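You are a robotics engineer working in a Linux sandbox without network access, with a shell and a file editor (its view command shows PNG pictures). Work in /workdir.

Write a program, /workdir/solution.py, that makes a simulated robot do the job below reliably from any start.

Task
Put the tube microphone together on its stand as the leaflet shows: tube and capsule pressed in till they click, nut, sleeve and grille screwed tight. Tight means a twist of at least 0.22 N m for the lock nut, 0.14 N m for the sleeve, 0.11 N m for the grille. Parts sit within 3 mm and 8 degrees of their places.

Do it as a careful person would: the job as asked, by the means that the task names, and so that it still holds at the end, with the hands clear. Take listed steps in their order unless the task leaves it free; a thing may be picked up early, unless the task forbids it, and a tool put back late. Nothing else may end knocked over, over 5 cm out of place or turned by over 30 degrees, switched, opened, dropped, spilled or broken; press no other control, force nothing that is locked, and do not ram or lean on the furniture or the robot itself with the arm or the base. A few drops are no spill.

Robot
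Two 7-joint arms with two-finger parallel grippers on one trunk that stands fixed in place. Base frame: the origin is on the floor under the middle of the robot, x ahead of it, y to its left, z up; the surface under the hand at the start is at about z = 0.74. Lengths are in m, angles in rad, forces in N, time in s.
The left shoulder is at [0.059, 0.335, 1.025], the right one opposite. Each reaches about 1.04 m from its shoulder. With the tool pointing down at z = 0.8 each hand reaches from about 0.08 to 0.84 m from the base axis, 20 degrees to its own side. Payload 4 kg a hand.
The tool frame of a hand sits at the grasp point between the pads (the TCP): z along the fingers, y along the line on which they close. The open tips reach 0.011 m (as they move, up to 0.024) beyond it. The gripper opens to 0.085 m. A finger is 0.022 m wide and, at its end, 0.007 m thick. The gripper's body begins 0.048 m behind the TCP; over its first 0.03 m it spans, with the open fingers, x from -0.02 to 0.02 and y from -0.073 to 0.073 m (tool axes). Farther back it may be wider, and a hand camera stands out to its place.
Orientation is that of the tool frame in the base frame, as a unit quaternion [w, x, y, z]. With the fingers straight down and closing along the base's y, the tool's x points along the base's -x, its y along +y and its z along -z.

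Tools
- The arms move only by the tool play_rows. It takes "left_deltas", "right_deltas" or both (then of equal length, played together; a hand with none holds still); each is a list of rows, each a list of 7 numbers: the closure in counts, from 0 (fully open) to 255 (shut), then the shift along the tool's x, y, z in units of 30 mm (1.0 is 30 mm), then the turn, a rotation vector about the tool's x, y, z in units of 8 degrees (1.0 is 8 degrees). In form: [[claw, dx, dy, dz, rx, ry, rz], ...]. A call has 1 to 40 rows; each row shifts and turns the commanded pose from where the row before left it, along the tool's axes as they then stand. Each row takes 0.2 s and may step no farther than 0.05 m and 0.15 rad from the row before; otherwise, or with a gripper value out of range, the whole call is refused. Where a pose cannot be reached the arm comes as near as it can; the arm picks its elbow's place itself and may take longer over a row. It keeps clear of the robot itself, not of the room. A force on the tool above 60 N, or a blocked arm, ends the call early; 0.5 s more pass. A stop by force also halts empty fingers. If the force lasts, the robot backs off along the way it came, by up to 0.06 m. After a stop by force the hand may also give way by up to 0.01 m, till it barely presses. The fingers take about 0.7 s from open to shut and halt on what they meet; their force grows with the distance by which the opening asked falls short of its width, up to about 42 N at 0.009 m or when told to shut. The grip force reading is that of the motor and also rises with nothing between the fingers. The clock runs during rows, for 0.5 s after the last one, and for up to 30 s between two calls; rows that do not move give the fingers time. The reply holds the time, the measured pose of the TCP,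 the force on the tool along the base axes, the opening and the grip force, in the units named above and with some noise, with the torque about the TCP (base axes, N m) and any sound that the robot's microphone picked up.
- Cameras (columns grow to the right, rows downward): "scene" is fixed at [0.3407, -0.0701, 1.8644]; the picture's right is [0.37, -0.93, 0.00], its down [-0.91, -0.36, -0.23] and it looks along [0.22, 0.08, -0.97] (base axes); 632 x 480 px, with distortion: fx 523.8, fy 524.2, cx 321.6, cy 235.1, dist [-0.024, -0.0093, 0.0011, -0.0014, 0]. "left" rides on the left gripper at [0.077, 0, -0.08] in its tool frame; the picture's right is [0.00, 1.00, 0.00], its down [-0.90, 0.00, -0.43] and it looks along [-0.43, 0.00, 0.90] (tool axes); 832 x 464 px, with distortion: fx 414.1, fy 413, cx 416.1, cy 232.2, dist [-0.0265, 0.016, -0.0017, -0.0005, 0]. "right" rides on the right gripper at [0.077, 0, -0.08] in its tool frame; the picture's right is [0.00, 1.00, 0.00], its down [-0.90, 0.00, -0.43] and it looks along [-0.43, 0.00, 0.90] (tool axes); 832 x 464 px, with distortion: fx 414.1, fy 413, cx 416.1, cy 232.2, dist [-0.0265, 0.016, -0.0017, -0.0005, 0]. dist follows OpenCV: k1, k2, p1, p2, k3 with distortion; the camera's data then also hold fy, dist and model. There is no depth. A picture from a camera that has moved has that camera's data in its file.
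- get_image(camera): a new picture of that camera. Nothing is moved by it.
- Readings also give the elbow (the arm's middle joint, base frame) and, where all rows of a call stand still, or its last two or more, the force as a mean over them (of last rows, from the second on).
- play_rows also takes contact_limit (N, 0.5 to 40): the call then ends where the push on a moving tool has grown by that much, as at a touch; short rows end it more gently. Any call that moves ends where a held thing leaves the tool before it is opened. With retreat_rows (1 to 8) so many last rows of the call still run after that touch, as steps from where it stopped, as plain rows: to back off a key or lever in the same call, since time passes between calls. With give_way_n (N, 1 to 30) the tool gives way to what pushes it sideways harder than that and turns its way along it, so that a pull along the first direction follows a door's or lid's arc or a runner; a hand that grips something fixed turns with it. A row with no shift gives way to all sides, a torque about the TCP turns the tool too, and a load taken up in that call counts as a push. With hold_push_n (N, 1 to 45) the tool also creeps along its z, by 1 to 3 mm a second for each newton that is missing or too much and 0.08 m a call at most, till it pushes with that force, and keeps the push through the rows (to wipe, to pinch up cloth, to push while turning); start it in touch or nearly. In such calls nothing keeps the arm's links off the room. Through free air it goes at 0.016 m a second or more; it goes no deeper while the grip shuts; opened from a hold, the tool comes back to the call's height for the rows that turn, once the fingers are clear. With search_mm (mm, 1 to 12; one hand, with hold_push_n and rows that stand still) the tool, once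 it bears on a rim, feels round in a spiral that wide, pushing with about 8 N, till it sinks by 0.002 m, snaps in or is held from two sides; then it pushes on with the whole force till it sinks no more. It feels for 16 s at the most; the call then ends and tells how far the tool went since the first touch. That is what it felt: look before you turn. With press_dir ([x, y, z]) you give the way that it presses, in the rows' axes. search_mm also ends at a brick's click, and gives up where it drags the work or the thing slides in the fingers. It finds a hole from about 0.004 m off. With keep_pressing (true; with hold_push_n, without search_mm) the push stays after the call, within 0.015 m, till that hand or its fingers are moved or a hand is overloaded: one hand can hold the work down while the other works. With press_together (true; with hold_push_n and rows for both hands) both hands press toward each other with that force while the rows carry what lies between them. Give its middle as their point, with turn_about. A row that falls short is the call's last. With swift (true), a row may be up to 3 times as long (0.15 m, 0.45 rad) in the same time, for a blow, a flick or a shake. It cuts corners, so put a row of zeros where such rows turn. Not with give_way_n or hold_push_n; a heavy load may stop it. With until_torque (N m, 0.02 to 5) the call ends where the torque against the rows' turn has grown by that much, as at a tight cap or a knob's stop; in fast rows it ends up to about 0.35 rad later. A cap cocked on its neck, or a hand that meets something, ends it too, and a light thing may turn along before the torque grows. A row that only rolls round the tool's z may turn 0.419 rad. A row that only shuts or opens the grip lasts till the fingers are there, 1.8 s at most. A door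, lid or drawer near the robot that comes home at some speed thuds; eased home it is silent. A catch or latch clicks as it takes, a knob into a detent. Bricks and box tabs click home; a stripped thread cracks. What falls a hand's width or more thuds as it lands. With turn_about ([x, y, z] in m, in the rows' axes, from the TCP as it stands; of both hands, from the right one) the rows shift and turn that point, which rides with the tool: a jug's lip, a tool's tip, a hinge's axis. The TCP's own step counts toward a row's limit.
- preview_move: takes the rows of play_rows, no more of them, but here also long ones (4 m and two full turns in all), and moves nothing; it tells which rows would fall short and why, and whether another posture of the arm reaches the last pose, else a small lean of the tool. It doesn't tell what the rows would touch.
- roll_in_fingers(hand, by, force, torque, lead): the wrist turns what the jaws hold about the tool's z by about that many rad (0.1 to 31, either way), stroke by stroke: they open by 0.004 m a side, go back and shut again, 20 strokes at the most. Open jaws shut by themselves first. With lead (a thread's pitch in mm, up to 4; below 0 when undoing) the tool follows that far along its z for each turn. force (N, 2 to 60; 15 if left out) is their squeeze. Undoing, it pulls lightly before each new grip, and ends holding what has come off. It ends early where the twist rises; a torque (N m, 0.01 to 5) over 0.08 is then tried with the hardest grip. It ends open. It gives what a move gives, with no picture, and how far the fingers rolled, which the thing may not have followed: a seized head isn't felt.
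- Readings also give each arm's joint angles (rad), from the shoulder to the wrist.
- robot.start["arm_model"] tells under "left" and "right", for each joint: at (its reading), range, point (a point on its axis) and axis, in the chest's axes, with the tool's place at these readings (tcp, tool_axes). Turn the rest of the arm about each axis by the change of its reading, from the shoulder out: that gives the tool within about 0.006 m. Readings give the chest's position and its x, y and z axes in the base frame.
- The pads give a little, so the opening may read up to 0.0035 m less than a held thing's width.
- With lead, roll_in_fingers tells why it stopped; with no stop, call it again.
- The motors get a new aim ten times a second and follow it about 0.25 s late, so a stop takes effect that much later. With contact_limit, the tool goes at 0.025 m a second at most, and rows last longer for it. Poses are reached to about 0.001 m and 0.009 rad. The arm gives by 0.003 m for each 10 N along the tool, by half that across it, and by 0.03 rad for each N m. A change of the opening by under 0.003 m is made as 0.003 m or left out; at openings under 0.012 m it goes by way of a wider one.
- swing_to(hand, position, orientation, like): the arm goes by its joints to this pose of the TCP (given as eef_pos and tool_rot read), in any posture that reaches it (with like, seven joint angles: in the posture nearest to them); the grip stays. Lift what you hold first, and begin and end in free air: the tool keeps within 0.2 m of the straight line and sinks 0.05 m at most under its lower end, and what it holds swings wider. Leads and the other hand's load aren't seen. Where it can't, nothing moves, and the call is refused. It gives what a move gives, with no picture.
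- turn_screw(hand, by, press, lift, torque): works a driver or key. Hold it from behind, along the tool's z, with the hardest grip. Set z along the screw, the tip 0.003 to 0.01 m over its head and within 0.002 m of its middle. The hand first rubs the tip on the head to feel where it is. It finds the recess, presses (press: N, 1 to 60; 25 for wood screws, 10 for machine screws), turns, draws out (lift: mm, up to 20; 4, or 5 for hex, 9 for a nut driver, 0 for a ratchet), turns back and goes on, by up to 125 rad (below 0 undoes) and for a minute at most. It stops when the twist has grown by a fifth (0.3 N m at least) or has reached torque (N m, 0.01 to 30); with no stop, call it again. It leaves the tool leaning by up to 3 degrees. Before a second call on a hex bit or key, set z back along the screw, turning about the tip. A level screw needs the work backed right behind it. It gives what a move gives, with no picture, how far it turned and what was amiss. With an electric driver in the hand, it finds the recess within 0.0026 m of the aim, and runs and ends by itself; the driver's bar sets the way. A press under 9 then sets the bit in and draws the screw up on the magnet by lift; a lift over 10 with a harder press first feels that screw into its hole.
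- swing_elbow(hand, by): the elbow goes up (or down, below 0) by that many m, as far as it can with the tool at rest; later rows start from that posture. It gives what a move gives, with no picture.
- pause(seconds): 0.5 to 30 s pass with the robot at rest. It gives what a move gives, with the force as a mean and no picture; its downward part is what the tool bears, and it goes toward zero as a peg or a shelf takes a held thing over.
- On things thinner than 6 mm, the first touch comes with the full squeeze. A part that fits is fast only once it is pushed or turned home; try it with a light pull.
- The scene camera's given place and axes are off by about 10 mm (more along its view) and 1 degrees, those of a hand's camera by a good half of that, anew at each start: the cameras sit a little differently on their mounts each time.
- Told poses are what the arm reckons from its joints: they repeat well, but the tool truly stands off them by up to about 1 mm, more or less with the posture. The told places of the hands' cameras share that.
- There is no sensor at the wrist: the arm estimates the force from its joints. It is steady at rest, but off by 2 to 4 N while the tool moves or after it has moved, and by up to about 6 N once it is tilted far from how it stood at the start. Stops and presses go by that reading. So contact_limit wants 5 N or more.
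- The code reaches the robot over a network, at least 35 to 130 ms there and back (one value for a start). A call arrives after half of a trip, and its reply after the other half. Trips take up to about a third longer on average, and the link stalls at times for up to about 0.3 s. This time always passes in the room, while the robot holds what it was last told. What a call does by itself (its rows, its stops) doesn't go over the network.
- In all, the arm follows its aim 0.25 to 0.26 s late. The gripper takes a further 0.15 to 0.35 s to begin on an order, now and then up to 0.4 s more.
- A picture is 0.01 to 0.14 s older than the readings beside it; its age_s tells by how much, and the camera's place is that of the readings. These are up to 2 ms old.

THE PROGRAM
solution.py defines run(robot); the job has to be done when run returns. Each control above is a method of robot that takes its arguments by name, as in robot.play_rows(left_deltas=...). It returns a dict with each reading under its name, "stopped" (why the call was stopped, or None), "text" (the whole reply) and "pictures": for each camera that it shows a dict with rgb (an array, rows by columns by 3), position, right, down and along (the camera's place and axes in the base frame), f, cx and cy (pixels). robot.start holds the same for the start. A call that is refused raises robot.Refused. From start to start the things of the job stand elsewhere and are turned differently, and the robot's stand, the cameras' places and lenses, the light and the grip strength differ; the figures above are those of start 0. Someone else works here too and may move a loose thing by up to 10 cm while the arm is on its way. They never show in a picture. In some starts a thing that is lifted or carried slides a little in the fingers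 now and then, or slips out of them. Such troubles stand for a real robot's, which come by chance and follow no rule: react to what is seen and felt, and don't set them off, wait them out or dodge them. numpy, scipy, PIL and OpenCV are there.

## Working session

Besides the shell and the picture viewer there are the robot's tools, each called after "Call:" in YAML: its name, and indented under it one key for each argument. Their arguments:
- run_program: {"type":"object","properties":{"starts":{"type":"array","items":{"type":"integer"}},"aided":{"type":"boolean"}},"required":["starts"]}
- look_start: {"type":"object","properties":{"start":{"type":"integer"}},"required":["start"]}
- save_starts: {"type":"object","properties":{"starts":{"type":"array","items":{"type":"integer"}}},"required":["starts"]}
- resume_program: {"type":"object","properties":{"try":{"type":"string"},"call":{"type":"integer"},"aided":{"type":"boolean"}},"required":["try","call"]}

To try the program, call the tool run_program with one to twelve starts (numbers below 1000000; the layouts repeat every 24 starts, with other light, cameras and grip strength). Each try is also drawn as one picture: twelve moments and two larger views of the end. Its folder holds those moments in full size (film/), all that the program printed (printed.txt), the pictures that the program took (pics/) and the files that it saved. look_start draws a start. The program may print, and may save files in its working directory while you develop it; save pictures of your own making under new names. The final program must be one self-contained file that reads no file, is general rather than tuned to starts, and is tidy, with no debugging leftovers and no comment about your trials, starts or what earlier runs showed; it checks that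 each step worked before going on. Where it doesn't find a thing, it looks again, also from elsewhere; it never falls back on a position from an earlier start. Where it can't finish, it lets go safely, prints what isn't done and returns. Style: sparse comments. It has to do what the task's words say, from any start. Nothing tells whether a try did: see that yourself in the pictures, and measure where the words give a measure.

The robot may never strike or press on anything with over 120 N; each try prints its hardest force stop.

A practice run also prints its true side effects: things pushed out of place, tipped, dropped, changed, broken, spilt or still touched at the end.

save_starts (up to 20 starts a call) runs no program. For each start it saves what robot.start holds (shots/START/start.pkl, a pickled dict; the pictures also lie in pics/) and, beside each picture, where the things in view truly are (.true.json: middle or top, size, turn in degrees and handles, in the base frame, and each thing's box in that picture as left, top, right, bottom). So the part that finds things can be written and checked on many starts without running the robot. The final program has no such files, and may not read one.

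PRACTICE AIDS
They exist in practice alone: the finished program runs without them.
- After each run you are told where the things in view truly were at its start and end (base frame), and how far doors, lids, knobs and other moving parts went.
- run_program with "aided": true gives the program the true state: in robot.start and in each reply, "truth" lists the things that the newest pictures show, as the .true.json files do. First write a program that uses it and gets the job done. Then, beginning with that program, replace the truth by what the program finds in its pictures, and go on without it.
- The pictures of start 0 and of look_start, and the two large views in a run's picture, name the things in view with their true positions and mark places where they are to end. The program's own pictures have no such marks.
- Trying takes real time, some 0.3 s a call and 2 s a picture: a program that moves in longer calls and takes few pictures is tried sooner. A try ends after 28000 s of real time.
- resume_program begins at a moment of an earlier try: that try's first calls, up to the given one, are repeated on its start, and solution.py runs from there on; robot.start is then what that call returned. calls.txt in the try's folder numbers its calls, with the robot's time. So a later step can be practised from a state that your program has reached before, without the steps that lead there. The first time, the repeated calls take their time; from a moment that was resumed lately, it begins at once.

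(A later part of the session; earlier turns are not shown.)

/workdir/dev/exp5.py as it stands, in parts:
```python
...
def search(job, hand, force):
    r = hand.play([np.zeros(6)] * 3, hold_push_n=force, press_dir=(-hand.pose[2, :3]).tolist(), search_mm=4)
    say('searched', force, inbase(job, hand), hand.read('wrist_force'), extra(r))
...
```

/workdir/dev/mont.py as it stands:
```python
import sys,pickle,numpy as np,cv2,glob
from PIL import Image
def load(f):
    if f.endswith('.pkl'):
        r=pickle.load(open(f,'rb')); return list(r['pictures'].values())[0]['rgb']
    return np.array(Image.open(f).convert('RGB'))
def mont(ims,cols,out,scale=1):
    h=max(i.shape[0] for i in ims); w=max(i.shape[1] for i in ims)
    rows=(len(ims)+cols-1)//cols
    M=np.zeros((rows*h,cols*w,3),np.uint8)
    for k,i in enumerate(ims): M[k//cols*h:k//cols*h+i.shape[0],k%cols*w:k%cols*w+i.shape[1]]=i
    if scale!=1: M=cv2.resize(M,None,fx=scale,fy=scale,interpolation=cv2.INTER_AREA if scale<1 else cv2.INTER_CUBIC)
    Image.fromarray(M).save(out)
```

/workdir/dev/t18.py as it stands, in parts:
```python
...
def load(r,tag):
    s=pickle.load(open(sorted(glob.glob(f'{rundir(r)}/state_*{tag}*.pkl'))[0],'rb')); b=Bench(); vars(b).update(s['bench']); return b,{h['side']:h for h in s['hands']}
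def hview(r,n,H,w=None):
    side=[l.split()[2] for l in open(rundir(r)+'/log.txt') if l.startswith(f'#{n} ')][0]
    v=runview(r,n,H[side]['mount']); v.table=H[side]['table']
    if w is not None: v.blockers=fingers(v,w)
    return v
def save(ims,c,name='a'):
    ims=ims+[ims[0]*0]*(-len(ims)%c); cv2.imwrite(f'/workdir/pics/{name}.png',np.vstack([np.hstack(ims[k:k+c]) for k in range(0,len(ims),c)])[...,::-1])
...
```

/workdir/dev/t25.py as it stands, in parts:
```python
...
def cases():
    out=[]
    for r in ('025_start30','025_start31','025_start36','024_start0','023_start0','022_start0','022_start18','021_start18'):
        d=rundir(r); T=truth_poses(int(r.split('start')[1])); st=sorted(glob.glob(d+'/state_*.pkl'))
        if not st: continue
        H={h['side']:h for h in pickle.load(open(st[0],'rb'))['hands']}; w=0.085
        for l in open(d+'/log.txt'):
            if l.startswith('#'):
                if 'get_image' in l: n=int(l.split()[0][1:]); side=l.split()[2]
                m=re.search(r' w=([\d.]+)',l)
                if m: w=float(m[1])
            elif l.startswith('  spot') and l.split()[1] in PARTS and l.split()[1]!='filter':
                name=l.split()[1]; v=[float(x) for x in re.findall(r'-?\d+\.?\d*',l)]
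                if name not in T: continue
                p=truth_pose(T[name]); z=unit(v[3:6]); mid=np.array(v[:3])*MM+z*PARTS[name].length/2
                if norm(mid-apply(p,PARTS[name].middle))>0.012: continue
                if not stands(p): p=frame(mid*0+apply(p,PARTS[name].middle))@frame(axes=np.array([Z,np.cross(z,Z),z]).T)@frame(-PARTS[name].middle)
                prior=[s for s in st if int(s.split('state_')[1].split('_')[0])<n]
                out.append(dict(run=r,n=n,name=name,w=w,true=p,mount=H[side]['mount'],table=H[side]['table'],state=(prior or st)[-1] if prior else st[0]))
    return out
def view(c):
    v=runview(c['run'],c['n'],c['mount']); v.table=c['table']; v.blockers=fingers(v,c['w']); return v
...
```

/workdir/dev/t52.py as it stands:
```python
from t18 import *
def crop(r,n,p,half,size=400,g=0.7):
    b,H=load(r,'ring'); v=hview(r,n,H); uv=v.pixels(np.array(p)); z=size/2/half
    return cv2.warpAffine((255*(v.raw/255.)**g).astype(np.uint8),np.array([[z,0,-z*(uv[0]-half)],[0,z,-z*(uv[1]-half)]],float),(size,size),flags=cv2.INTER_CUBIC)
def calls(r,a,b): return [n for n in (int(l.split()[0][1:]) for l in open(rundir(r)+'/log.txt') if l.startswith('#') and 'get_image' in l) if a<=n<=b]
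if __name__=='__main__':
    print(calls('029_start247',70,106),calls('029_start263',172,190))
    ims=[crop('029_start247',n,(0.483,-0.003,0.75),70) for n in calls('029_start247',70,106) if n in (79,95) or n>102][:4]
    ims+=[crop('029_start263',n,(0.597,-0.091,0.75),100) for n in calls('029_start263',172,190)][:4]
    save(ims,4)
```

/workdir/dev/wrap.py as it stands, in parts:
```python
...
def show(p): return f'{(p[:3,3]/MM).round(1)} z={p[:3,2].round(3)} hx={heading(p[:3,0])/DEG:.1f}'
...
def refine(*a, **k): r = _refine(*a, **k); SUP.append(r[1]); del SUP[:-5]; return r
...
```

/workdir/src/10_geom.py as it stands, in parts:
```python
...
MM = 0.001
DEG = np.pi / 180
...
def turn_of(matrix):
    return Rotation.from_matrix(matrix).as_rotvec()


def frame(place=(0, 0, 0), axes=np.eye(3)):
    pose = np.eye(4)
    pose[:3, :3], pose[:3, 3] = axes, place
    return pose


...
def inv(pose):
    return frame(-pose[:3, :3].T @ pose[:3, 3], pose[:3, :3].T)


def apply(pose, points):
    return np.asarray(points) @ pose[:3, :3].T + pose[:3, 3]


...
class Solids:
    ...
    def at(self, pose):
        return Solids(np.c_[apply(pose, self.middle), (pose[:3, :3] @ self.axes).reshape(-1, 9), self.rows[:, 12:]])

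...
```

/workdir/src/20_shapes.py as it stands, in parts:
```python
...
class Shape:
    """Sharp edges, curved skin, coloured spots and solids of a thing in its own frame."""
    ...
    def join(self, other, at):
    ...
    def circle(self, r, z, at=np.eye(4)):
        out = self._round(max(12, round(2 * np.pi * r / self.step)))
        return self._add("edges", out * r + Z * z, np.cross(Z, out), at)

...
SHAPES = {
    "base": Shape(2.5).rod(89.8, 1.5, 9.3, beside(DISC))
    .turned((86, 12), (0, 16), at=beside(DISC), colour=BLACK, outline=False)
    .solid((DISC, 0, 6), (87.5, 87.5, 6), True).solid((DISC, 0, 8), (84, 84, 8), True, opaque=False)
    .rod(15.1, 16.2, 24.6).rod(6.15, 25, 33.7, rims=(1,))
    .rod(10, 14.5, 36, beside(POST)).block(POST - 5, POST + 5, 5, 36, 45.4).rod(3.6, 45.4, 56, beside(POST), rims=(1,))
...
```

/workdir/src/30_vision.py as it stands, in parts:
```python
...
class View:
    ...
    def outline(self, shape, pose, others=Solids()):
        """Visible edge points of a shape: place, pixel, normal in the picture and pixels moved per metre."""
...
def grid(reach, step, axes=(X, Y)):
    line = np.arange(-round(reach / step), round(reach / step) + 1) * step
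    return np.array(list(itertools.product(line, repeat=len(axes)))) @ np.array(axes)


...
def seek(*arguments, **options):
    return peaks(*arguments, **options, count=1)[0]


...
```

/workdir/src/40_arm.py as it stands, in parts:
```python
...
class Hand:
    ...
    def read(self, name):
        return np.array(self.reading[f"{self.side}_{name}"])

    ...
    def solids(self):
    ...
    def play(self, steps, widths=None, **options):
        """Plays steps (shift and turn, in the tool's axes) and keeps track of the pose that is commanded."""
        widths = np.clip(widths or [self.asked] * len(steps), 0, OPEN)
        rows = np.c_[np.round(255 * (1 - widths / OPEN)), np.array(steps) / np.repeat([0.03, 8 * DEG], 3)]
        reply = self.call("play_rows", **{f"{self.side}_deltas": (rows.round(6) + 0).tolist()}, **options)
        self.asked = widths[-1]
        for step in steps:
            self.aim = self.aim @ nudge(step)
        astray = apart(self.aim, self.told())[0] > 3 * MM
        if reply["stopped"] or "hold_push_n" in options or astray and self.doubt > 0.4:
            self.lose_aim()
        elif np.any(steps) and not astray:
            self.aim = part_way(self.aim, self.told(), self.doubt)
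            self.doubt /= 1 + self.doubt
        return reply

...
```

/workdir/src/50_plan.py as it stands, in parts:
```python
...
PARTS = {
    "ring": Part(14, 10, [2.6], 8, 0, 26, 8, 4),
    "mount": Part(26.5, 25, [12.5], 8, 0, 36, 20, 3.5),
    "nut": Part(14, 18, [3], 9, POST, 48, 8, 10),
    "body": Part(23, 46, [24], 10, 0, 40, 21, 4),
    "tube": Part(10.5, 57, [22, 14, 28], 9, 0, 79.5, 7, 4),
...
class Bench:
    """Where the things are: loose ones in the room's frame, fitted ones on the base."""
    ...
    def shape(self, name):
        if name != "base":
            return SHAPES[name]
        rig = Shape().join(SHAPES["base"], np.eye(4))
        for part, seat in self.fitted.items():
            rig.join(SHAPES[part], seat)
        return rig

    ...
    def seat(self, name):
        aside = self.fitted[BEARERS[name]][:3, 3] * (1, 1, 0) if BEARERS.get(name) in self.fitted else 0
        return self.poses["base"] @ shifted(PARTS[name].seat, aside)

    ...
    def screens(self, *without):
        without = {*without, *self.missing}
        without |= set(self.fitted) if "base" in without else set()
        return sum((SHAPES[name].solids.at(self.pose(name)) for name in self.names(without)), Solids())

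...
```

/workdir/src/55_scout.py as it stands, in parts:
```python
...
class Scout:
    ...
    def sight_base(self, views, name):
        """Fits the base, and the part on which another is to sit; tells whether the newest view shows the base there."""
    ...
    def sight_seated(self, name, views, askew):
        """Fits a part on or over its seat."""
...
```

```bash
cd /workdir/dev; cat common.py | head -60; cat > t80.py <<'EOF'
from t52 import *
import sys
ims=[]
for r,ns in (('038_start347',(379,386)),('038_start410',None)):
    b,H=load(r,'filter')
    if ns is None: ns=calls(r,0,9999)[-2:]
    for n in ns:
        v=hview(r,n,H,0.026); ims.append((255*(np.clip(v.raw,0,255)/255.)**0.6).astype(np.uint8))
        for s,p in ((SHAPES['filter'],b.seat('filter')),(b.shape('base'),b.poses['base'])):
            for a in v.outline(s,p,b.screens('filter','base'))[1]: cv2.circle(ims[-1],tuple(int(t) for t in np.round(a*16)),12,(0,255,0) if s is SHAPES['filter'] else (255,0,0),-1,cv2.LINE_AA,4)
save(ims,2)
EOF
python3 t80.py
```

```text
import glob,pickle,sys,os,time,json
for _f in sorted(glob.glob('/workdir/src/*.py')): exec(compile(open(_f).read(),_f,'exec'))
sys.path.insert(0,'/workdir/dev')
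from mont import mont
np.set_printoptions(suppress=True,linewidth=200,precision=4)
def oldviews(d,h):
    x=np.load(d+'/he.npy'); out=[]
    for f in sorted(glob.glob(f'{d}/snap*{h}.pkl')):
        l,r=pickle.load(open(f,'rb')); v=View(r['pictures'][h],nudge(x)); v.reading=l; v.raw=r['pictures'][h]['rgb']; out.append(v)
    return out
def draw(v,items,crop=None,zoom=3,size=None,others=Solids()):
    im=(255*(np.clip(v.rgb,0,255)/255.)**0.6).astype(np.uint8)
    U=[v.outline(s,p,others)[1] for s,p in items]
    allu=np.vstack(U+[np.zeros((0,2))])
    if crop is None: 
        if len(allu)==0: allu=np.array([[0,0],v.size])
        c=(allu.min(0)+allu.max(0))/2; r=(allu.max(0)-allu.min(0)).max()/2*1.1+8; crop=(c[0]-r,c[1]-r,2*r,2*r)
    if size: zoom=size/crop[2]
    A=np.array([[zoom,0,-crop[0]*zoom],[0,zoom,-crop[1]*zoom]],float)
    im=cv2.warpAffine(im,A,(int(round(crop[2]*zoom)),int(round(crop[3]*zoom))),flags=cv2.INTER_CUBIC)
    for k,u in enumerate(U):
        for a in u: cv2.circle(im,tuple(int(t) for t in np.round((a-crop[:2])*zoom*16)),12,[(0,255,0),(255,0,255),(0,255,255),(255,255,0)][k%4],-1,cv2.LINE_AA,4)
    return im
def P(x,y,z,yaw=0): return frame((x,y,z),turn(Z*yaw*DEG))
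def lying(name,x,y,yaw,r,mid): return P(x,y,TABLE+r*MM,yaw)@spin(Y,90*DEG)@frame((0,0,-mid*MM))
from PIL import Image
def rundir(r): return glob.glob(f'/workdir/runs/{r}*')[0]
def runview(r,n,mount=np.eye(4),cam=None):
    f=glob.glob(f'{rundir(r)}/pics/{n:03d}_{cam or "*"}.png')[0]; d=json.load(open(f[:-3]+'json')); d['rgb']=np.array(Image.open(f).convert('RGB'))
    v=View(d,mount); v.tool=v.told@inv(CAMERA); v.raw=d['rgb']; return v
def state(r,tag): return pickle.load(open(glob.glob(f'{rundir(r)}/state_*{tag}.pkl')[-1],'rb'))
def show(p): return f'{(p[:3,3]/MM).round(2)} z={p[:3,2].round(3)} hx={heading(p[:3,0])/DEG:.1f}'
def runview(r,n,mount=np.eye(4),cam=None):
    d=rundir(r); calls=[int(l.split()[0][1:]) for l in open(d+'/log.txt') if l.startswith('#') and 'get_image' in l]
    F=sorted(f for f in glob.glob(d+'/pics/*.png') if not os.path.basename(f).startswith('000_')); F.sort(key=lambda f:int(os.path.basename(f).split('_')[0]))
    f=F[len(F)-len(calls)+calls.index(n)]; d=json.load(open(f[:-3]+'json')); d['rgb']=np.array(Image.open(f).convert('RGB'))
    v=View(d,mount); v.tool=v.told@inv(CAMERA); v.raw=d['rgb']; return v
```

View /workdir/pics/a.png

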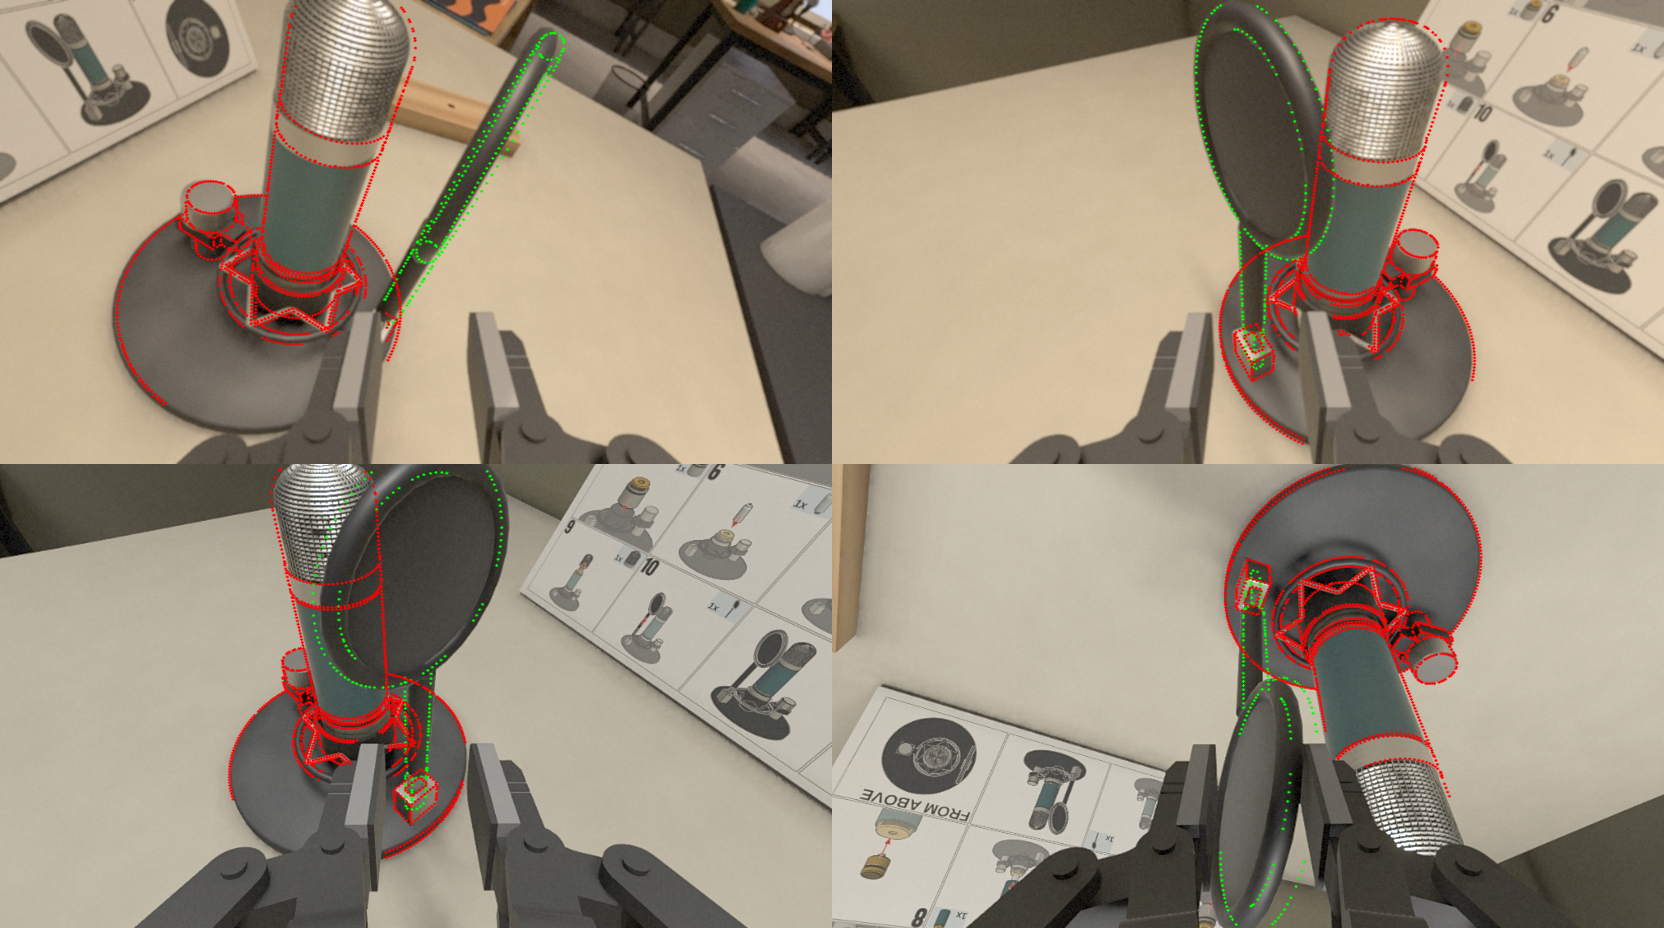

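```bash
cd /workdir; for r in 038_start410 038_start413; do echo "### $r"; awk '/== filter/{f=1} f' runs/$r/log.txt | grep -v "get_image\|swing_to" | sed -E 's/play_rows //; s/ T=\[[^]]*\]//; s/ +/ /g' | cut -c1-330 | sed -n 10,32p; done; ls runs/038_start410 | grep -v "^ov_" | head -30
```

```text
### 038_start410
#356 4 rows claw 147 sum [-0. -0. 1.32 0.03 0. -0.01] contact_limit=8 t=1073.2 pos=[0.6882, -0.1035, 0.8411] F=[1.1, -2.8, 1.5] w=0.036 g=0.0
#357 1 rows claw 255 sum [0. 0. 0. 0. 0. 0.] t=1074.6 pos=[0.6876, -0.1037, 0.8415] F=[1.9, -2.5, 1.5] w=0.0128 g=41.6
#358 7 rows claw 255 sum [ 1.61 0.02 -0.45 0. -0.02 -0.01] contact_limit=30 t=1077.2 pos=[0.6875, -0.1035, 0.8911] F=[2.1, -2.3, 1.5] w=0.0128 g=41.9
 held filter slid [-3.4 0.1 -3.8] turned [ 2. -3.1 -0.5] sup [0.32 0.3 ]
 base moved [ 0.8 -0.5 -0.2] 0.34 sup [0.41 0.47] 
 held filter slid [-2.7 0.1 -7.1] turned [-0.5 -5.5 0. ] sup [0.3 0.25]
 base moved [ 0.2 0.1 -0.4] 0.29 sup [0.43 0.46] 
#371 3 rows claw 255 sum [-0.94 0.02 0.11 0.1 0.69 -0.01] contact_limit=10 t=1109.1 pos=[0.5266, 0.1477, 0.8895] F=[-1.9, 0.4, 0.2] w=0.0124 g=42.1
 held filter slid [-0. -0. 0.] turned [-0. -0. 0.] sup [0.39 0.34]
 base moved [ 0.1 0.1 -0.1] 0.21 sup [0.42 0.32] 
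#373 1 rows claw 255 sum [-0.3 0.01 0.04 0.03 0. -0. ] contact_limit=10 t=1111.3 pos=[0.5267, 0.1478, 0.8809] F=[-2.3, 2.4, -1.4] w=0.0124 g=41.7
#374 21 rows claw 255 sum [-1.03 -0. 0.12 0. 0. 0. ] contact_limit=6 t=1113.0 pos=[0.5266, 0.1478, 0.878] F=[-2.7, 1.1, -0.2] w=0.0124 g=41.9 | ["stopped in row 5 (left hand): the force on the tool changed by as much as was asked; the commanded pose now lies on the row's line, as far along as the tool got"] ['stopped in row 5 (l
 lowered filter 22.2
 held filter slid [ 0. -0. -0.] turned [-0. -0. 0.] sup [0.4 0.35]
#376 19 rows claw 255 sum [-0.94 0.01 0.1 -0. -0.01 -0.02] contact_limit=9 t=1115.1 pos=[0.5262, 0.1472, 0.8775] F=[-2.0, 0.3, -0.8] w=0.0124 g=42.3 | ["stopped in row 5 (left hand): the force on the tool changed by as much as was asked; the commanded pose now lies on the row's line, as far along as the tool got"] ['stopped in r
 lowered filter 21.7
#377 3 rows claw 255 sum [0. 0. 0. 0. 0. 0.] hold_push_n=9 press_dir=[-0.994, 0.002, 0.109] search_mm=4 t=1120.0 pos=[0.5254, 0.1462, 0.8557] F=[-3.1, 2.6, 1.7] w=0.0124 g=41.5 | ['the left tool went since the first touch: [-0.0009, -0.0012, -0.0145]', 'stopped in row 3 (left hand): it sank and bears again, or is held from two s
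#378 15 rows claw 255 sum [-0.47 0. 0.04 0. 0. 0. ] contact_limit=26.0 t=1123.6 pos=[0.5256, 0.1457, 0.8553] F=[-4.8, -0.9, 26.3] w=0.0128 g=41.7
#379 3 rows claw 255 sum [ 0.46 0.01 -0.05 0.04 0.12 -0.04] t=1124.7 pos=[0.5254, 0.1459, 0.8554] F=[-1.9, -0.5, 0.5] w=0.0128 g=42.0
#380 1 rows claw 177 sum [0. 0. 0. 0. 0. 0.] t=1125.9 pos=[0.5254, 0.1459, 0.8554] F=[-2.0, -0.5, 0.0] w=0.0264 g=0.1
#381 3 rows claw 177 sum [ 0. -0.01 -1.66 0.01 -0.01 0.01] contact_limit=10 t=1128.5 pos=[0.5082, 0.0989, 0.8593] F=[-2.5, 0.2, -0.4] w=0.0264 g=0.2
 base moved [-0.1 0.7 0.3] -0.15 sup [0.28 0.34] 
 seated filter [-0.3 0.3 -0. ] z=[-0.005 0.002 1. ] hx=3.4 sup 0.12 col 0.98 2 False
### 038_start413
#376 4 rows claw 147 sum [-0. -0.01 1.32 -0.01 0. 0. ] contact_limit=8 t=1052.0 pos=[0.8549, -0.1554, 0.8403] F=[-2.0, 0.7, 2.4] w=0.0353 g=0.0
#377 1 rows claw 255 sum [0. 0. 0. 0. 0. 0.] t=1053.3 pos=[0.8551, -0.1557, 0.8408] F=[-1.8, 1.6, 1.4] w=0.013 g=37.6
#378 7 rows claw 255 sum [ 1.61 -0. -0.43 -0.02 -0.03 0. ] contact_limit=30 t=1055.9 pos=[0.8551, -0.1554, 0.8908] F=[1.8, 1.2, 2.8] w=0.013 g=38.5
 held filter slid [-4.2 -0.2 -3.9] turned [-0.5 -3.2 0.3] sup [0.33 0.27]
 base moved [-0.5 -0.3 0. ] -0.04 sup [0.28 0.31] 
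 held filter slid [-0.1 0.1 0.1] turned [-0.1 -0. -0. ] sup [0.36 0.32]
 base moved [-0.2 -0.3 -0.2] -0.02 sup [0.36 0.45] 
#385 3 rows claw 255 sum [-0.92 -0.01 0.18 0.01 0. 0.01] contact_limit=10 t=1069.0 pos=[0.7807, 0.1361, 0.8895] F=[-1.3, -0.8, 4.0] w=0.013 g=37.5
 held filter slid [ 0. -0. -0.] turned [0. 0. 0.] sup [0.35 0.29]
 base moved [ 0.2 0. -0.2] -0.05 sup [0.27 0.32] 
#387 1 rows claw 255 sum [-0.3 0. 0.06 -0.01 -0. -0. ] contact_limit=10 t=1071.1 pos=[0.7804, 0.136, 0.88] F=[-0.9, 2.4, 2.0] w=0.013 g=37.7
#388 21 rows claw 255 sum [-1.01 -0. 0.21 0. 0. 0. ] contact_limit=6 t=1074.4 pos=[0.7811, 0.1358, 0.8678] F=[-1.8, 0.3, 5.1] w=0.013 g=37.8 | ["stopped in row 14 (right hand): the force on the tool changed by as much as was asked; the commanded pose now lies on the row's line, as far along as the tool got"] ['stopped in row 14 
 lowered filter 12.9
#389 28 rows claw 255 sum [-0.89 -0. 0.18 0. 0. 0. ] contact_limit=26.0 t=1080.5 pos=[0.7816, 0.1363, 0.8535] F=[-2.3, -3.4, 16.6] w=0.013 g=37.9
#390 3 rows claw 255 sum [ 0.42 0.02 -0.07 -0. 0.04 -0.01] t=1081.7 pos=[0.7818, 0.1365, 0.8536] F=[1.3, -1.3, 4.4] w=0.013 g=37.7
#391 1 rows claw 195 sum [0. 0. 0. 0. 0. 0.] t=1082.9 pos=[0.7812, 0.1366, 0.8526] F=[0.8, 0.0, 3.4] w=0.0194 g=0.1
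#392 3 rows claw 195 sum [-0.03 -0.01 -1.65 0. -0.02 0.01] contact_limit=10 t=1086.2 pos=[0.7736, 0.0882, 0.8614] F=[-0.1, 0.8, 1.7] w=0.0194 g=0.1
 base moved [ 0.3 -0.1 0. ] -0.26 sup [0.35 0.42] 
 seated filter [-0.1 0.2 1.9] z=[0. 0.003 1. ] hx=-0.0 sup 0.52 col 0.98 2 False
 seated filter [-0.1 0.2 1.8] z=[0. 0.003 1. ] hx=-0.0 sup 0.51 col 0.98 2 True
 RECOVER None
#400 3 rows claw 195 sum [ 0.01 -0.01 -1.65 0.03 0.01 -0.01] contact_limit=15 t=1102.6 pos=[0.7416, 0.0262, 0.9262] F=[0.1, 2.2, 2.3] w=0.0194 g=0.0
calls.txt
film
film.png
log.txt
pics
printed.txt
solution.py
state_033_ring.pkl
state_057_mount.pkl
state_077_nut.pkl
state_119_body.pkl
state_141_tube.pkl
state_162_tube.pkl
state_189_sleeve.pkl
state_202_sleeve.pkl
state_269_capsule.pkl
state_296_grille.pkl
state_348_filter.pkl
```

```bash
cd /workdir/dev; cat > t81.py <<'EOF'
from t52 import *
import re
def register(b,view,name):
    known=b.poses['base']; rig=Shape().join(SHAPES['base'],np.eye(4))
    for part,seat in b.fitted.items():
        if part!=name: rig.join(SHAPES[part],seat)
    screens=b.screens('base')+SHAPES[name].solids.at(b.seat(name))
    pose=seek(rig,[known],[view],grid(4*MM,MM,view.pose[:3,:2].T),screens,2,400)[0]
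    pose,sup=refine(rig,pose,[view],np.repeat([1.5e-3,0.004],3),frame(apply(pose,Z*0.05)),screens,(4,3,2,2,1.5,1.5))
    print('     reg',((pose[:3,3]-known[:3,3])/MM).round(1),(turn_of(pose[:3,:3]@known[:3,:3].T)/DEG).round(2),round(sup,2))
    view.mount=inv(view.told)@known@inv(pose)@view.pose
class J(Scout):
    def __init__(s,b): s.bench=b
for d in sorted(glob.glob('/workdir/runs/03[3-8]*')):
    r=d.split('/')[-1]; L=open(d+'/log.txt').read().split('\n'); imgs=[]; st=None; w=0.085
    for i,l in enumerate(L):
        if l.startswith('#'):
            n=int(l.split()[0][1:])
            m=re.search(r' w=(\S+)',l)
            if m: w=float(m[1])
            if 'get_image' in l: imgs.append((n,w))
        if l.startswith('  seated') and l.endswith('2 False'):
            name=l.split()[1]
            F=[f for f in sorted(glob.glob(d+'/state_*.pkl')) if int(f.split('_')[-2])<=n][-1]
            s=pickle.load(open(F,'rb')); b=Bench(); vars(b).update(s['bench']); H={h['side']:h for h in s['hands']}
            b.poses.pop(name,None); b.fitted[name]=inv(b.poses['base'])@b.seat(name)
            print(r,n); print('  old',l[9:]); print('  old',L[i+1][9:])
            V=[hview(r,k,H,w) for k,w in imgs[-2:]]
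            j=J(b); j.sight_base(V[:1],name)
            for v in V: register(b,v,name)
            for a in (False,True):
                s=j.sight_seated(name,V,a); off=inv(b.seat(name))@s.pose; print('  new',name,show(off),round(s.support,2),round(s.colour,2),'mid',(apply(off,PARTS[name].middle)[:2]/MM).round(1))
EOF
python3 t81.py
```

```text
033_start264 329
  old nut [-0.1  0.2 -0.1] z=[-0.  0.  1.] hx=0.0 sup 0.07 col 0.13 NO 2 False
  old nut [-3.6 -4.1 13.9] z=[ 0.098 -0.104  0.99 ] hx=0.3 sup 0.08 col 0.09 NO 2 True
     reg [ 3.5  3.8 -1.4] [-0.   -0.02 -0.01] 0.01
     reg [ 4.3 -3.1 -2.9] [-0.   -0.01 -0.  ] 0.01
  new nut [0.   0.   7.75] z=[0. 0. 1.] hx=0.0 0.02 0.39 mid [0. 0.]
  new nut [-5.71 -0.95  5.35] z=[0.103 0.107 0.989] hx=-0.3 0.06 0.02 mid [-4.8  0. ]
034_start264 221
  old nut [0.6 0.4 0.2] z=[0.002 0.001 1.   ] hx=-0.0 sup 0.34 col 0.97 2 False
  old nut [0.6 0.6 0.1] z=[-0.001 -0.022  1.   ] hx=-0.0 sup 0.33 col 0.97 2 True
     reg [-0.1 -0.1  0.1] [-0.43  0.1  -0.21] 0.27
     reg [-0.  -1.4  0.7] [-0.32  0.05  0.13] 0.32
  new nut [ 0.55 -0.12 -0.11] z=[ 0.    -0.001  1.   ] hx=0.0 0.31 0.97 mid [ 0.5 -0.1]
  new nut [ 0.79 -0.06  0.03] z=[-0.002 -0.005  1.   ] hx=-0.0 0.37 0.97 mid [ 0.8 -0.1]
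034_start264 600
  old grille [-1.2  0.6 -1.2] z=[-0.003  0.001  1.   ] hx=-0.1 sup 0.55 col 0.87 2 False
  old grille [-1.3  0.6 -1.2] z=[-0.003  0.001  1.   ] hx=-0.1 sup 0.57 col 0.89 2 True
     reg [-0.5  0.5 -1.4] [ 0.07  0.39 -0.68] 0.45
     reg [-0.4  0.7 -2.4] [-0.02  0.67 -0.98] 0.36
  new grille [-0.35 -0.39 -0.09] z=[-0.001 -0.003  1.   ] hx=-0.0 0.42 0.89 mid [-0.4 -0.5]
  new grille [-0.51 -0.24 -0.04] z=[ 0.006 -0.011  1.   ] hx=-0.0 0.44 0.88 mid [-0.3 -0.6]
035_start262 591
  old filter [ 0.8 -0.2 -0. ] z=[-0.005 -0.001  1.   ] hx=-5.4 sup 0.20 col 0.95 2 False
  old filter [ 0.4 -0.7 -0.1] z=[ 0.    -0.007  1.   ] hx=0.7 sup 0.38 col 0.94 2 True
     reg [-0.3  0.1  0.6] [-0.03  0.07 -0.09] 0.42
     reg [ 0.5  0.4 -0.5] [ 0.19 -0.13 -0.15] 0.48
  new filter [ 0.31 -0.3   1.04] z=[-0.003  0.     1.   ] hx=-5.5 0.22 0.99 mid [-0.  -0.3]
  new filter [-0.07 -0.72 -0.12] z=[ 0.001 -0.007  1.   ] hx=0.5 0.38 0.98 mid [ 0.1 -1.4]
037_start336 434
  old grille [-0.8  0.4  0. ] z=[-0.002  0.001  1.   ] hx=-0.0 sup 0.59 col 0.95 2 False
  old grille [-0.8  0.4  0. ] z=[-0.002  0.001  1.   ] hx=-0.1 sup 0.58 col 0.94 2 True
     reg [-0.3  0.1 -0.5] [ 0.11  0.15 -0.61] 0.45
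     reg [-0.5  0.4 -1.1] [-0.22  0.33 -0.28] 0.33
  new grille [-0.02 -0.26  1.03] z=[ 0.002 -0.003  1.   ] hx=-0.1 0.51 0.94 mid [ 0.  -0.3]
  new grille [-0.14 -0.22  1.04] z=[ 0.008 -0.005  1.   ] hx=-0.2 0.51 0.94 mid [ 0.1 -0.4]
037_start336 473
  old filter [-0.2 -0.   6. ] z=[-0.001 -0.003  1.   ] hx=-8.5 sup 0.14 col 0.94 2 False
  old filter [-0.9 -0.9  5.8] z=[-0.029  0.001  1.   ] hx=1.8 sup 0.44 col 0.99 2 True
     reg [-0.   0.1  0.1] [-0.06  0.36  0.  ] 0.38
     reg [ 0.1  0.1 -0.5] [-0.21  0.17 -0.32] 0.43
  new filter [-0.39 -0.1   6.56] z=[-0.001 -0.     1.   ] hx=-8.3 0.13 0.96 mid [-0.5 -0.1]
  new filter [-1.2   0.14  6.2 ] z=[-0.022 -0.003  1.   ] hx=1.4 0.36 0.99 mid [-3.5 -0.1]
037_start336 496
  old filter [-1.  -0.8 10.5] z=[0.001 0.003 1.   ] hx=2.6 sup 0.19 col 0.98 2 False
  old filter [-3.6  2.2  5.2] z=[-0.013  0.007  1.   ] hx=1.0 sup 0.31 col 0.99 2 True
     reg [-0.   0.   0.1] [-0.04  0.31 -0.09] 0.37
     reg [-0.3 -0.1 -0.2] [-0.22  0.13 -0.11] 0.45
  new filter [-0.72 -0.4  11.14] z=[-0.     0.006  1.   ] hx=2.3 0.24 0.98 mid [-0.7  0.3]
  new filter [-2.98  2.55  6.22] z=[-0.011  0.008  1.   ] hx=0.5 0.36 0.99 mid [-4.1  3.4]
037_start336 530
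  old filter [ 0.4 -0.3 -0.7] z=[ 0.003 -0.001  1.   ] hx=-1.1 sup 0.21 col 0.99 2 False
  old filter [ 0.9 -1.3 -0.7] z=[ 0.002 -0.     1.   ] hx=0.6 sup 0.31 col 0.99 2 True
     reg [-0.3  0.3  0.2] [-0.01  0.32  0.02] 0.39
     reg [ 0.3  0.6 -0.1] [0.09 0.27 0.13] 0.37
  new filter [ 0.59 -0.33 -0.43] z=[ 0.005 -0.002  1.   ] hx=-1.5 0.23 0.99 mid [ 1.1 -0.5]
  new filter [ 1.55 -1.27 -0.48] z=[ 0.    -0.005  1.   ] hx=0.5 0.32 0.99 mid [ 1.6 -1.8]
037_start355 335
  old filter [ 0.1 -0.5 -1.7] z=[-0.004 -0.006  1.   ] hx=-1.6 sup 0.16 col 0.99 2 False
  old filter [ 1.5 -1.8 -1.5] z=[-0.015 -0.009  1.   ] hx=0.7 sup 0.39 col 0.99 2 True
     reg [ 0.1 -0.1 -0.5] [-0.01  0.45 -0.02] 0.36
     reg [-0.5 -1.1 -0.4] [-0.07  0.53  0.01] 0.5
  new filter [-0.16 -0.39 -0.14] z=[-0.005 -0.008  1.   ] hx=-3.3 0.22 0.97 mid [-0.7 -1.3]
  new filter [ 0.6  -0.36 -0.48] z=[-0.015 -0.017  1.   ] hx=-0.5 0.42 0.99 mid [-1.  -2.2]
037_start357 302
  old body [ 0.3 -0.2 -2.7] z=[ 0.003 -0.003  1.   ] hx=0.0 sup 0.23 col 0.91 2 False
  old body [ 0.3 -1.9 -1.2] z=[-0.     0.003  1.   ] hx=-0.0 sup 0.31 col 0.94 2 True
     reg [ 0.1  0.  -0.1] [-0.03 -0.07  0.05] 0.34
     reg [ 0.7 -0.3 -1.3] [ 0.    0.07 -0.13] 0.36
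  new body [-0.26 -0.59  0.15] z=[-0.    -0.003  1.   ] hx=-0.0 0.45 0.94 mid [-0.3 -0.6]
  new body [-0.33 -0.67  0.15] z=[ 0.001 -0.001  1.   ] hx=-0.0 0.45 0.94 mid [-0.3 -0.7]
037_start357 457
  old sleeve [-0.2  0.2  0.4] z=[ 0.001 -0.     1.   ] hx=-0.0 sup 0.07 col 0.81 NO 2 False
  old sleeve [ 2.   3.2 -2.9] z=[0.009 0.    1.   ] hx=-0.0 sup 0.13 col 0.76 2 True
     reg [ 0.3 -1.4 -0.2] [ 0.69  1.2  -1.09] 0.35
     reg [ 2.9 -2.6 -1.8] [-0.45 -1.1  -0.97] 0.34
  new sleeve [0.23 0.22 2.47] z=[-0.007  0.003  1.   ] hx=0.1 0.24 0.81 mid [-0.1  0.3]
  new sleeve [0.84 0.42 2.48] z=[-0.015  0.001  1.   ] hx=0.1 0.27 0.8 mid [0.2 0.5]
038_start347 146
  old nut [ 0.2 -0.2  0. ] z=[-0. -0.  1.] hx=0.0 sup 0.19 col 0.97 2 False
  old nut [-1.2 -0.2 -0.3] z=[-0.008  0.012  1.   ] hx=-0.0 sup 0.26 col 0.97 2 True
     reg [ 0.1 -0.2  0.1] [-0.24  0.03  0.1 ] 0.31
     reg [-1.7  0.4 -0.5] [-0.05  0.27  0.1 ] 0.26
  new nut [ 0.15 -0.06  0.26] z=[-0.001 -0.     1.   ] hx=0.0 0.35 0.97 mid [ 0.1 -0.1]
  new nut [ 0.21 -0.05  0.25] z=[-0.008 -0.     1.   ] hx=0.0 0.35 0.97 mid [ 0.1 -0.1]
038_start347 318
  old grille [-0.7 -0.6  2.5] z=[0.001 0.    1.   ] hx=0.0 sup 0.31 col 0.86 2 False
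  old grille [-1.5 -1.1  3.8] z=[-0.006 -0.007  1.   ] hx=0.0 sup 0.30 col 0.85 2 True
     reg [-0.3  0.2 -0.1] [-0.04  0.21 -0.02] 0.36
     reg [ 1.4 -1.7  0.3] [ 0.25 -0.19  0.07] 0.31
  new grille [-0.52 -0.62  2.26] z=[-0.003 -0.     1.   ] hx=-0.0 0.34 0.9 mid [-0.6 -0.6]
  new grille [-0.73 -0.82  2.12] z=[0.003 0.007 1.   ] hx=-0.0 0.35 0.89 mid [-0.6 -0.6]
038_start347 386
  old filter [ 0.2 -0.1 -0.6] z=[-0.002 -0.     1.   ] hx=-3.1 sup 0.14 col 0.98 2 False
  old filter [ 0.1  5.6 -2.7] z=[ 0.005 -0.001  1.   ] hx=2.2 sup 0.19 col 0.98 2 True
     reg [ 0. -0. -0.] [-0.   -0.01  0.  ] 0.33
     reg [-2.1  0.2 -1.1] [-0.13 -0.05 -0.24] 0.32
  new filter [-0.06  0.11  0.55] z=[ 0.002 -0.001  1.   ] hx=0.5 0.25 0.98 mid [ 0.1 -0. ]
  new filter [-0.25  0.25  0.96] z=[ 0.004 -0.002  1.   ] hx=0.9 0.28 0.98 mid [0.2 0.1]
038_start347 418
  old filter [0.  0.2 0.2] z=[0.    0.001 1.   ] hx=0.1 sup 0.19 col 0.98 2 False
  old filter [ 2.5  4.3 -2.1] z=[-0.005 -0.005  1.   ] hx=1.1 sup 0.26 col 0.97 2 True
     reg [ 0.2  0.1 -0.4] [-0.12  0.   -0.02] 0.33
     reg [ 2.7 -1.5  0.4] [-0.01  0.08  0.07] 0.41
  new filter [-0.12  0.04  1.12] z=[-0.001 -0.001  1.   ] hx=-0.2 0.38 0.98 mid [-0.3 -0.1]
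  new filter [-0.18  0.43  0.86] z=[-0.001 -0.005  1.   ] hx=-0.2 0.39 0.98 mid [-0.3 -0.2]
038_start347 457
  old filter [ 0.5  0.  -1.4] z=[0.    0.002 1.   ] hx=2.4 sup 0.12 col 0.98 2 False
  old filter [ 0.4  6.1 -1.8] z=[0.008 0.008 1.   ] hx=0.7 sup 0.23 col 0.97 2 True
     reg [ 0.1 -0.2  0. ] [-0.02  0.08 -0.07] 0.34
     reg [-1.8  0.3 -0.7] [-0.13 -0.03  0.02] 0.33
  new filter [0.33 0.24 2.84] z=[0.001 0.002 1.   ] hx=-0.7 0.18 0.98 mid [0.5 0.5]
  new filter [0.61 2.11 1.23] z=[0.008 0.007 1.   ] hx=0.1 0.22 0.97 mid [1.5 2.8]
038_start357 254
  old sleeve [-0.3 -0.3 -1.2] z=[-0.001 -0.002  1.   ] hx=0.1 sup 0.25 col 0.82 2 False
  old sleeve [-0.4 -0.2 -1.2] z=[ 0.    -0.003  1.   ] hx=0.2 sup 0.26 col 0.82 2 True
     reg [-0.1 -0.2 -0.3] [-0.02  0.11  0.09] 0.33
     reg [-1.5 -0.7 -1.2] [-0.02  0.1  -0.11] 0.36
  new sleeve [ 0.34  0.08 -0.39] z=[0.001 0.001 1.   ] hx=0.0 0.48 0.83 mid [0.4 0.1]
  new sleeve [ 0.36  0.07 -0.39] z=[0.001 0.001 1.   ] hx=0.1 0.48 0.83 mid [0.4 0.1]
038_start357 427
  old filter [-0.   0.4 -0.1] z=[-0.002  0.006  1.   ] hx=0.2 sup 0.31 col 0.98 2 False
  old filter [ 0.   0.8 -0.4] z=[-0.003  0.005  1.   ] hx=0.3 sup 0.34 col 0.98 2 True
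     reg [-0.   0.2 -0.1] [0.05 0.31 0.09] 0.46
     reg [-0.7  0.6  0.4] [0.15 0.18 0.26] 0.39
  new filter [-0.63 -0.03  0.12] z=[0.006 0.002 1.   ] hx=2.6 0.22 0.98 mid [-0.   0.2]
  new filter [ 0.16 -0.28 -0.17] z=[-0.009  0.005  1.   ] hx=-0.1 0.34 0.98 mid [-0.7  0.3]
038_start402 325
  old filter [-0.7  0.8 -0.5] z=[0.004 0.004 1.   ] hx=-0.2 sup 0.32 col 0.98 2 False
  old filter [-0.5  1.9 -0.4] z=[ 0.004 -0.002  1.   ] hx=-0.3 sup 0.35 col 0.98 2 True
     reg [ 0.  -0.4 -0.1] [-0.21 -0.02  0.09] 0.41
     reg [ 0.6 -0.9 -1.1] [-0.41 -0.1  -0.21] 0.37
  new filter [-0.18  0.16 -0.26] z=[-0.     0.003  1.   ] hx=0.1 0.33 0.98 mid [-0.2  0.5]
  new filter [-0.12  0.42 -0.2 ] z=[-0.001  0.002  1.   ] hx=0.1 0.33 0.98 mid [-0.2  0.7]
038_start405 359
  old filter [-0.   0.7 -0.9] z=[-0.004  0.003  1.   ] hx=0.3 sup 0.34 col 0.99 2 False
  old filter [ 0.2  1.  -1.2] z=[-0.006  0.004  1.   ] hx=0.5 sup 0.41 col 0.99 2 True
     reg [ 0.3 -0.  -0.1] [-0.04  0.21  0.09] 0.52
     reg [-1.   0.7  0. ] [0.11 0.27 0.26] 0.43
  new filter [-0.5  -0.11 -0.58] z=[0.004 0.004 1.   ] hx=2.3 0.24 0.99 mid [-0.   0.3]
  new filter [ 0.2  -0.21 -0.4 ] z=[-0.009  0.003  1.   ] hx=-0.0 0.4 0.99 mid [-0.7  0.1]
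038_start410 389
  old filter [-0.3  0.3 -0. ] z=[-0.005  0.002  1.   ] hx=3.4 sup 0.12 col 0.98 2 False
  old filter [-2.   2.2  2. ] z=[-0.005 -0.002  1.   ] hx=2.1 sup 0.17 col 0.99 2 True
     reg [-0.2 -0.  -0.1] [-0.08  0.28 -0.13] 0.39
     reg [-0.4 -0.6  0.4] [-0.01  0.31  0.05] 0.36
  new filter [-0.12 -0.13 -0.64] z=[-0.006  0.001  1.   ] hx=2.6 0.17 0.99 mid [-0.7 -0. ]
  new filter [-0.59 -0.06 -0.12] z=[-0.007  0.003  1.   ] hx=2.7 0.16 0.99 mid [-1.3  0.3]
038_start413 57
  old ring [-0.1 -0.3 -0.5] z=[0.001 0.    1.   ] hx=0.0 sup 0.53 col 0.98 2 False
  old ring [-0.2 -0.4 -0.5] z=[0.011 0.005 1.   ] hx=0.0 sup 0.55 col 0.98 2 True
     reg [-0.1 -0.   0.3] [0.1  0.03 0.1 ] 0.42
     reg [-0.   0.4 -0.3] [-0.13 -0.01  0.01] 0.47
  new ring [-0.12  0.11 -0.23] z=[0.001 0.    1.   ] hx=0.0 0.55 0.98 mid [-0.1  0.1]
  new ring [-0.17  0.1  -0.23] z=[0.009 0.002 1.   ] hx=0.0 0.56 0.98 mid [-0.1  0.1]
038_start413 290
  old capsule [-0.3 -0.2 -0.9] z=[-0.001 -0.001  1.   ] hx=-0.0 sup 0.47 col 0.93 2 False
  old capsule [-0.3 -0.2 -0.8] z=[ 0.001 -0.001  1.   ] hx=-0.0 sup 0.47 col 0.93 2 True
     reg [0.  0.1 0.1] [ 0.08 -0.01 -0.32] 0.4
     reg [-0.6  0.2  0.3] [-0.14  0.03 -0.12] 0.41
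  new capsule [-0.14 -0.2  -2.25] z=[-0.001 -0.001  1.   ] hx=-0.0 0.36 0.96 mid [-0.1 -0.2]
  new capsule [-0.8  -1.18 -0.93] z=[-0.008  0.001  1.   ] hx=0.0 0.37 0.93 mid [-0.9 -1.2]
038_start413 399
  old filter [-0.1  0.2  1.9] z=[0.    0.003 1.   ] hx=-0.0 sup 0.52 col 0.98 2 False
  old filter [-0.1  0.2  1.8] z=[0.    0.003 1.   ] hx=-0.0 sup 0.51 col 0.98 2 True
     reg [-0.4  0.9 -0.8] [ 0.3   0.11 -0.09] 0.38
     reg [-0.2  0.  -0.4] [0.23 0.05 0.04] 0.39
  new filter [-0.29  0.11  1.7 ] z=[ 0.001 -0.001  1.   ] hx=0.0 0.49 0.98 mid [-0.2  0. ]
  new filter [-0.33  0.14  1.69] z=[ 0.001 -0.001  1.   ] hx=0.0 0.49 0.98 mid [-0.2  0.1]
```

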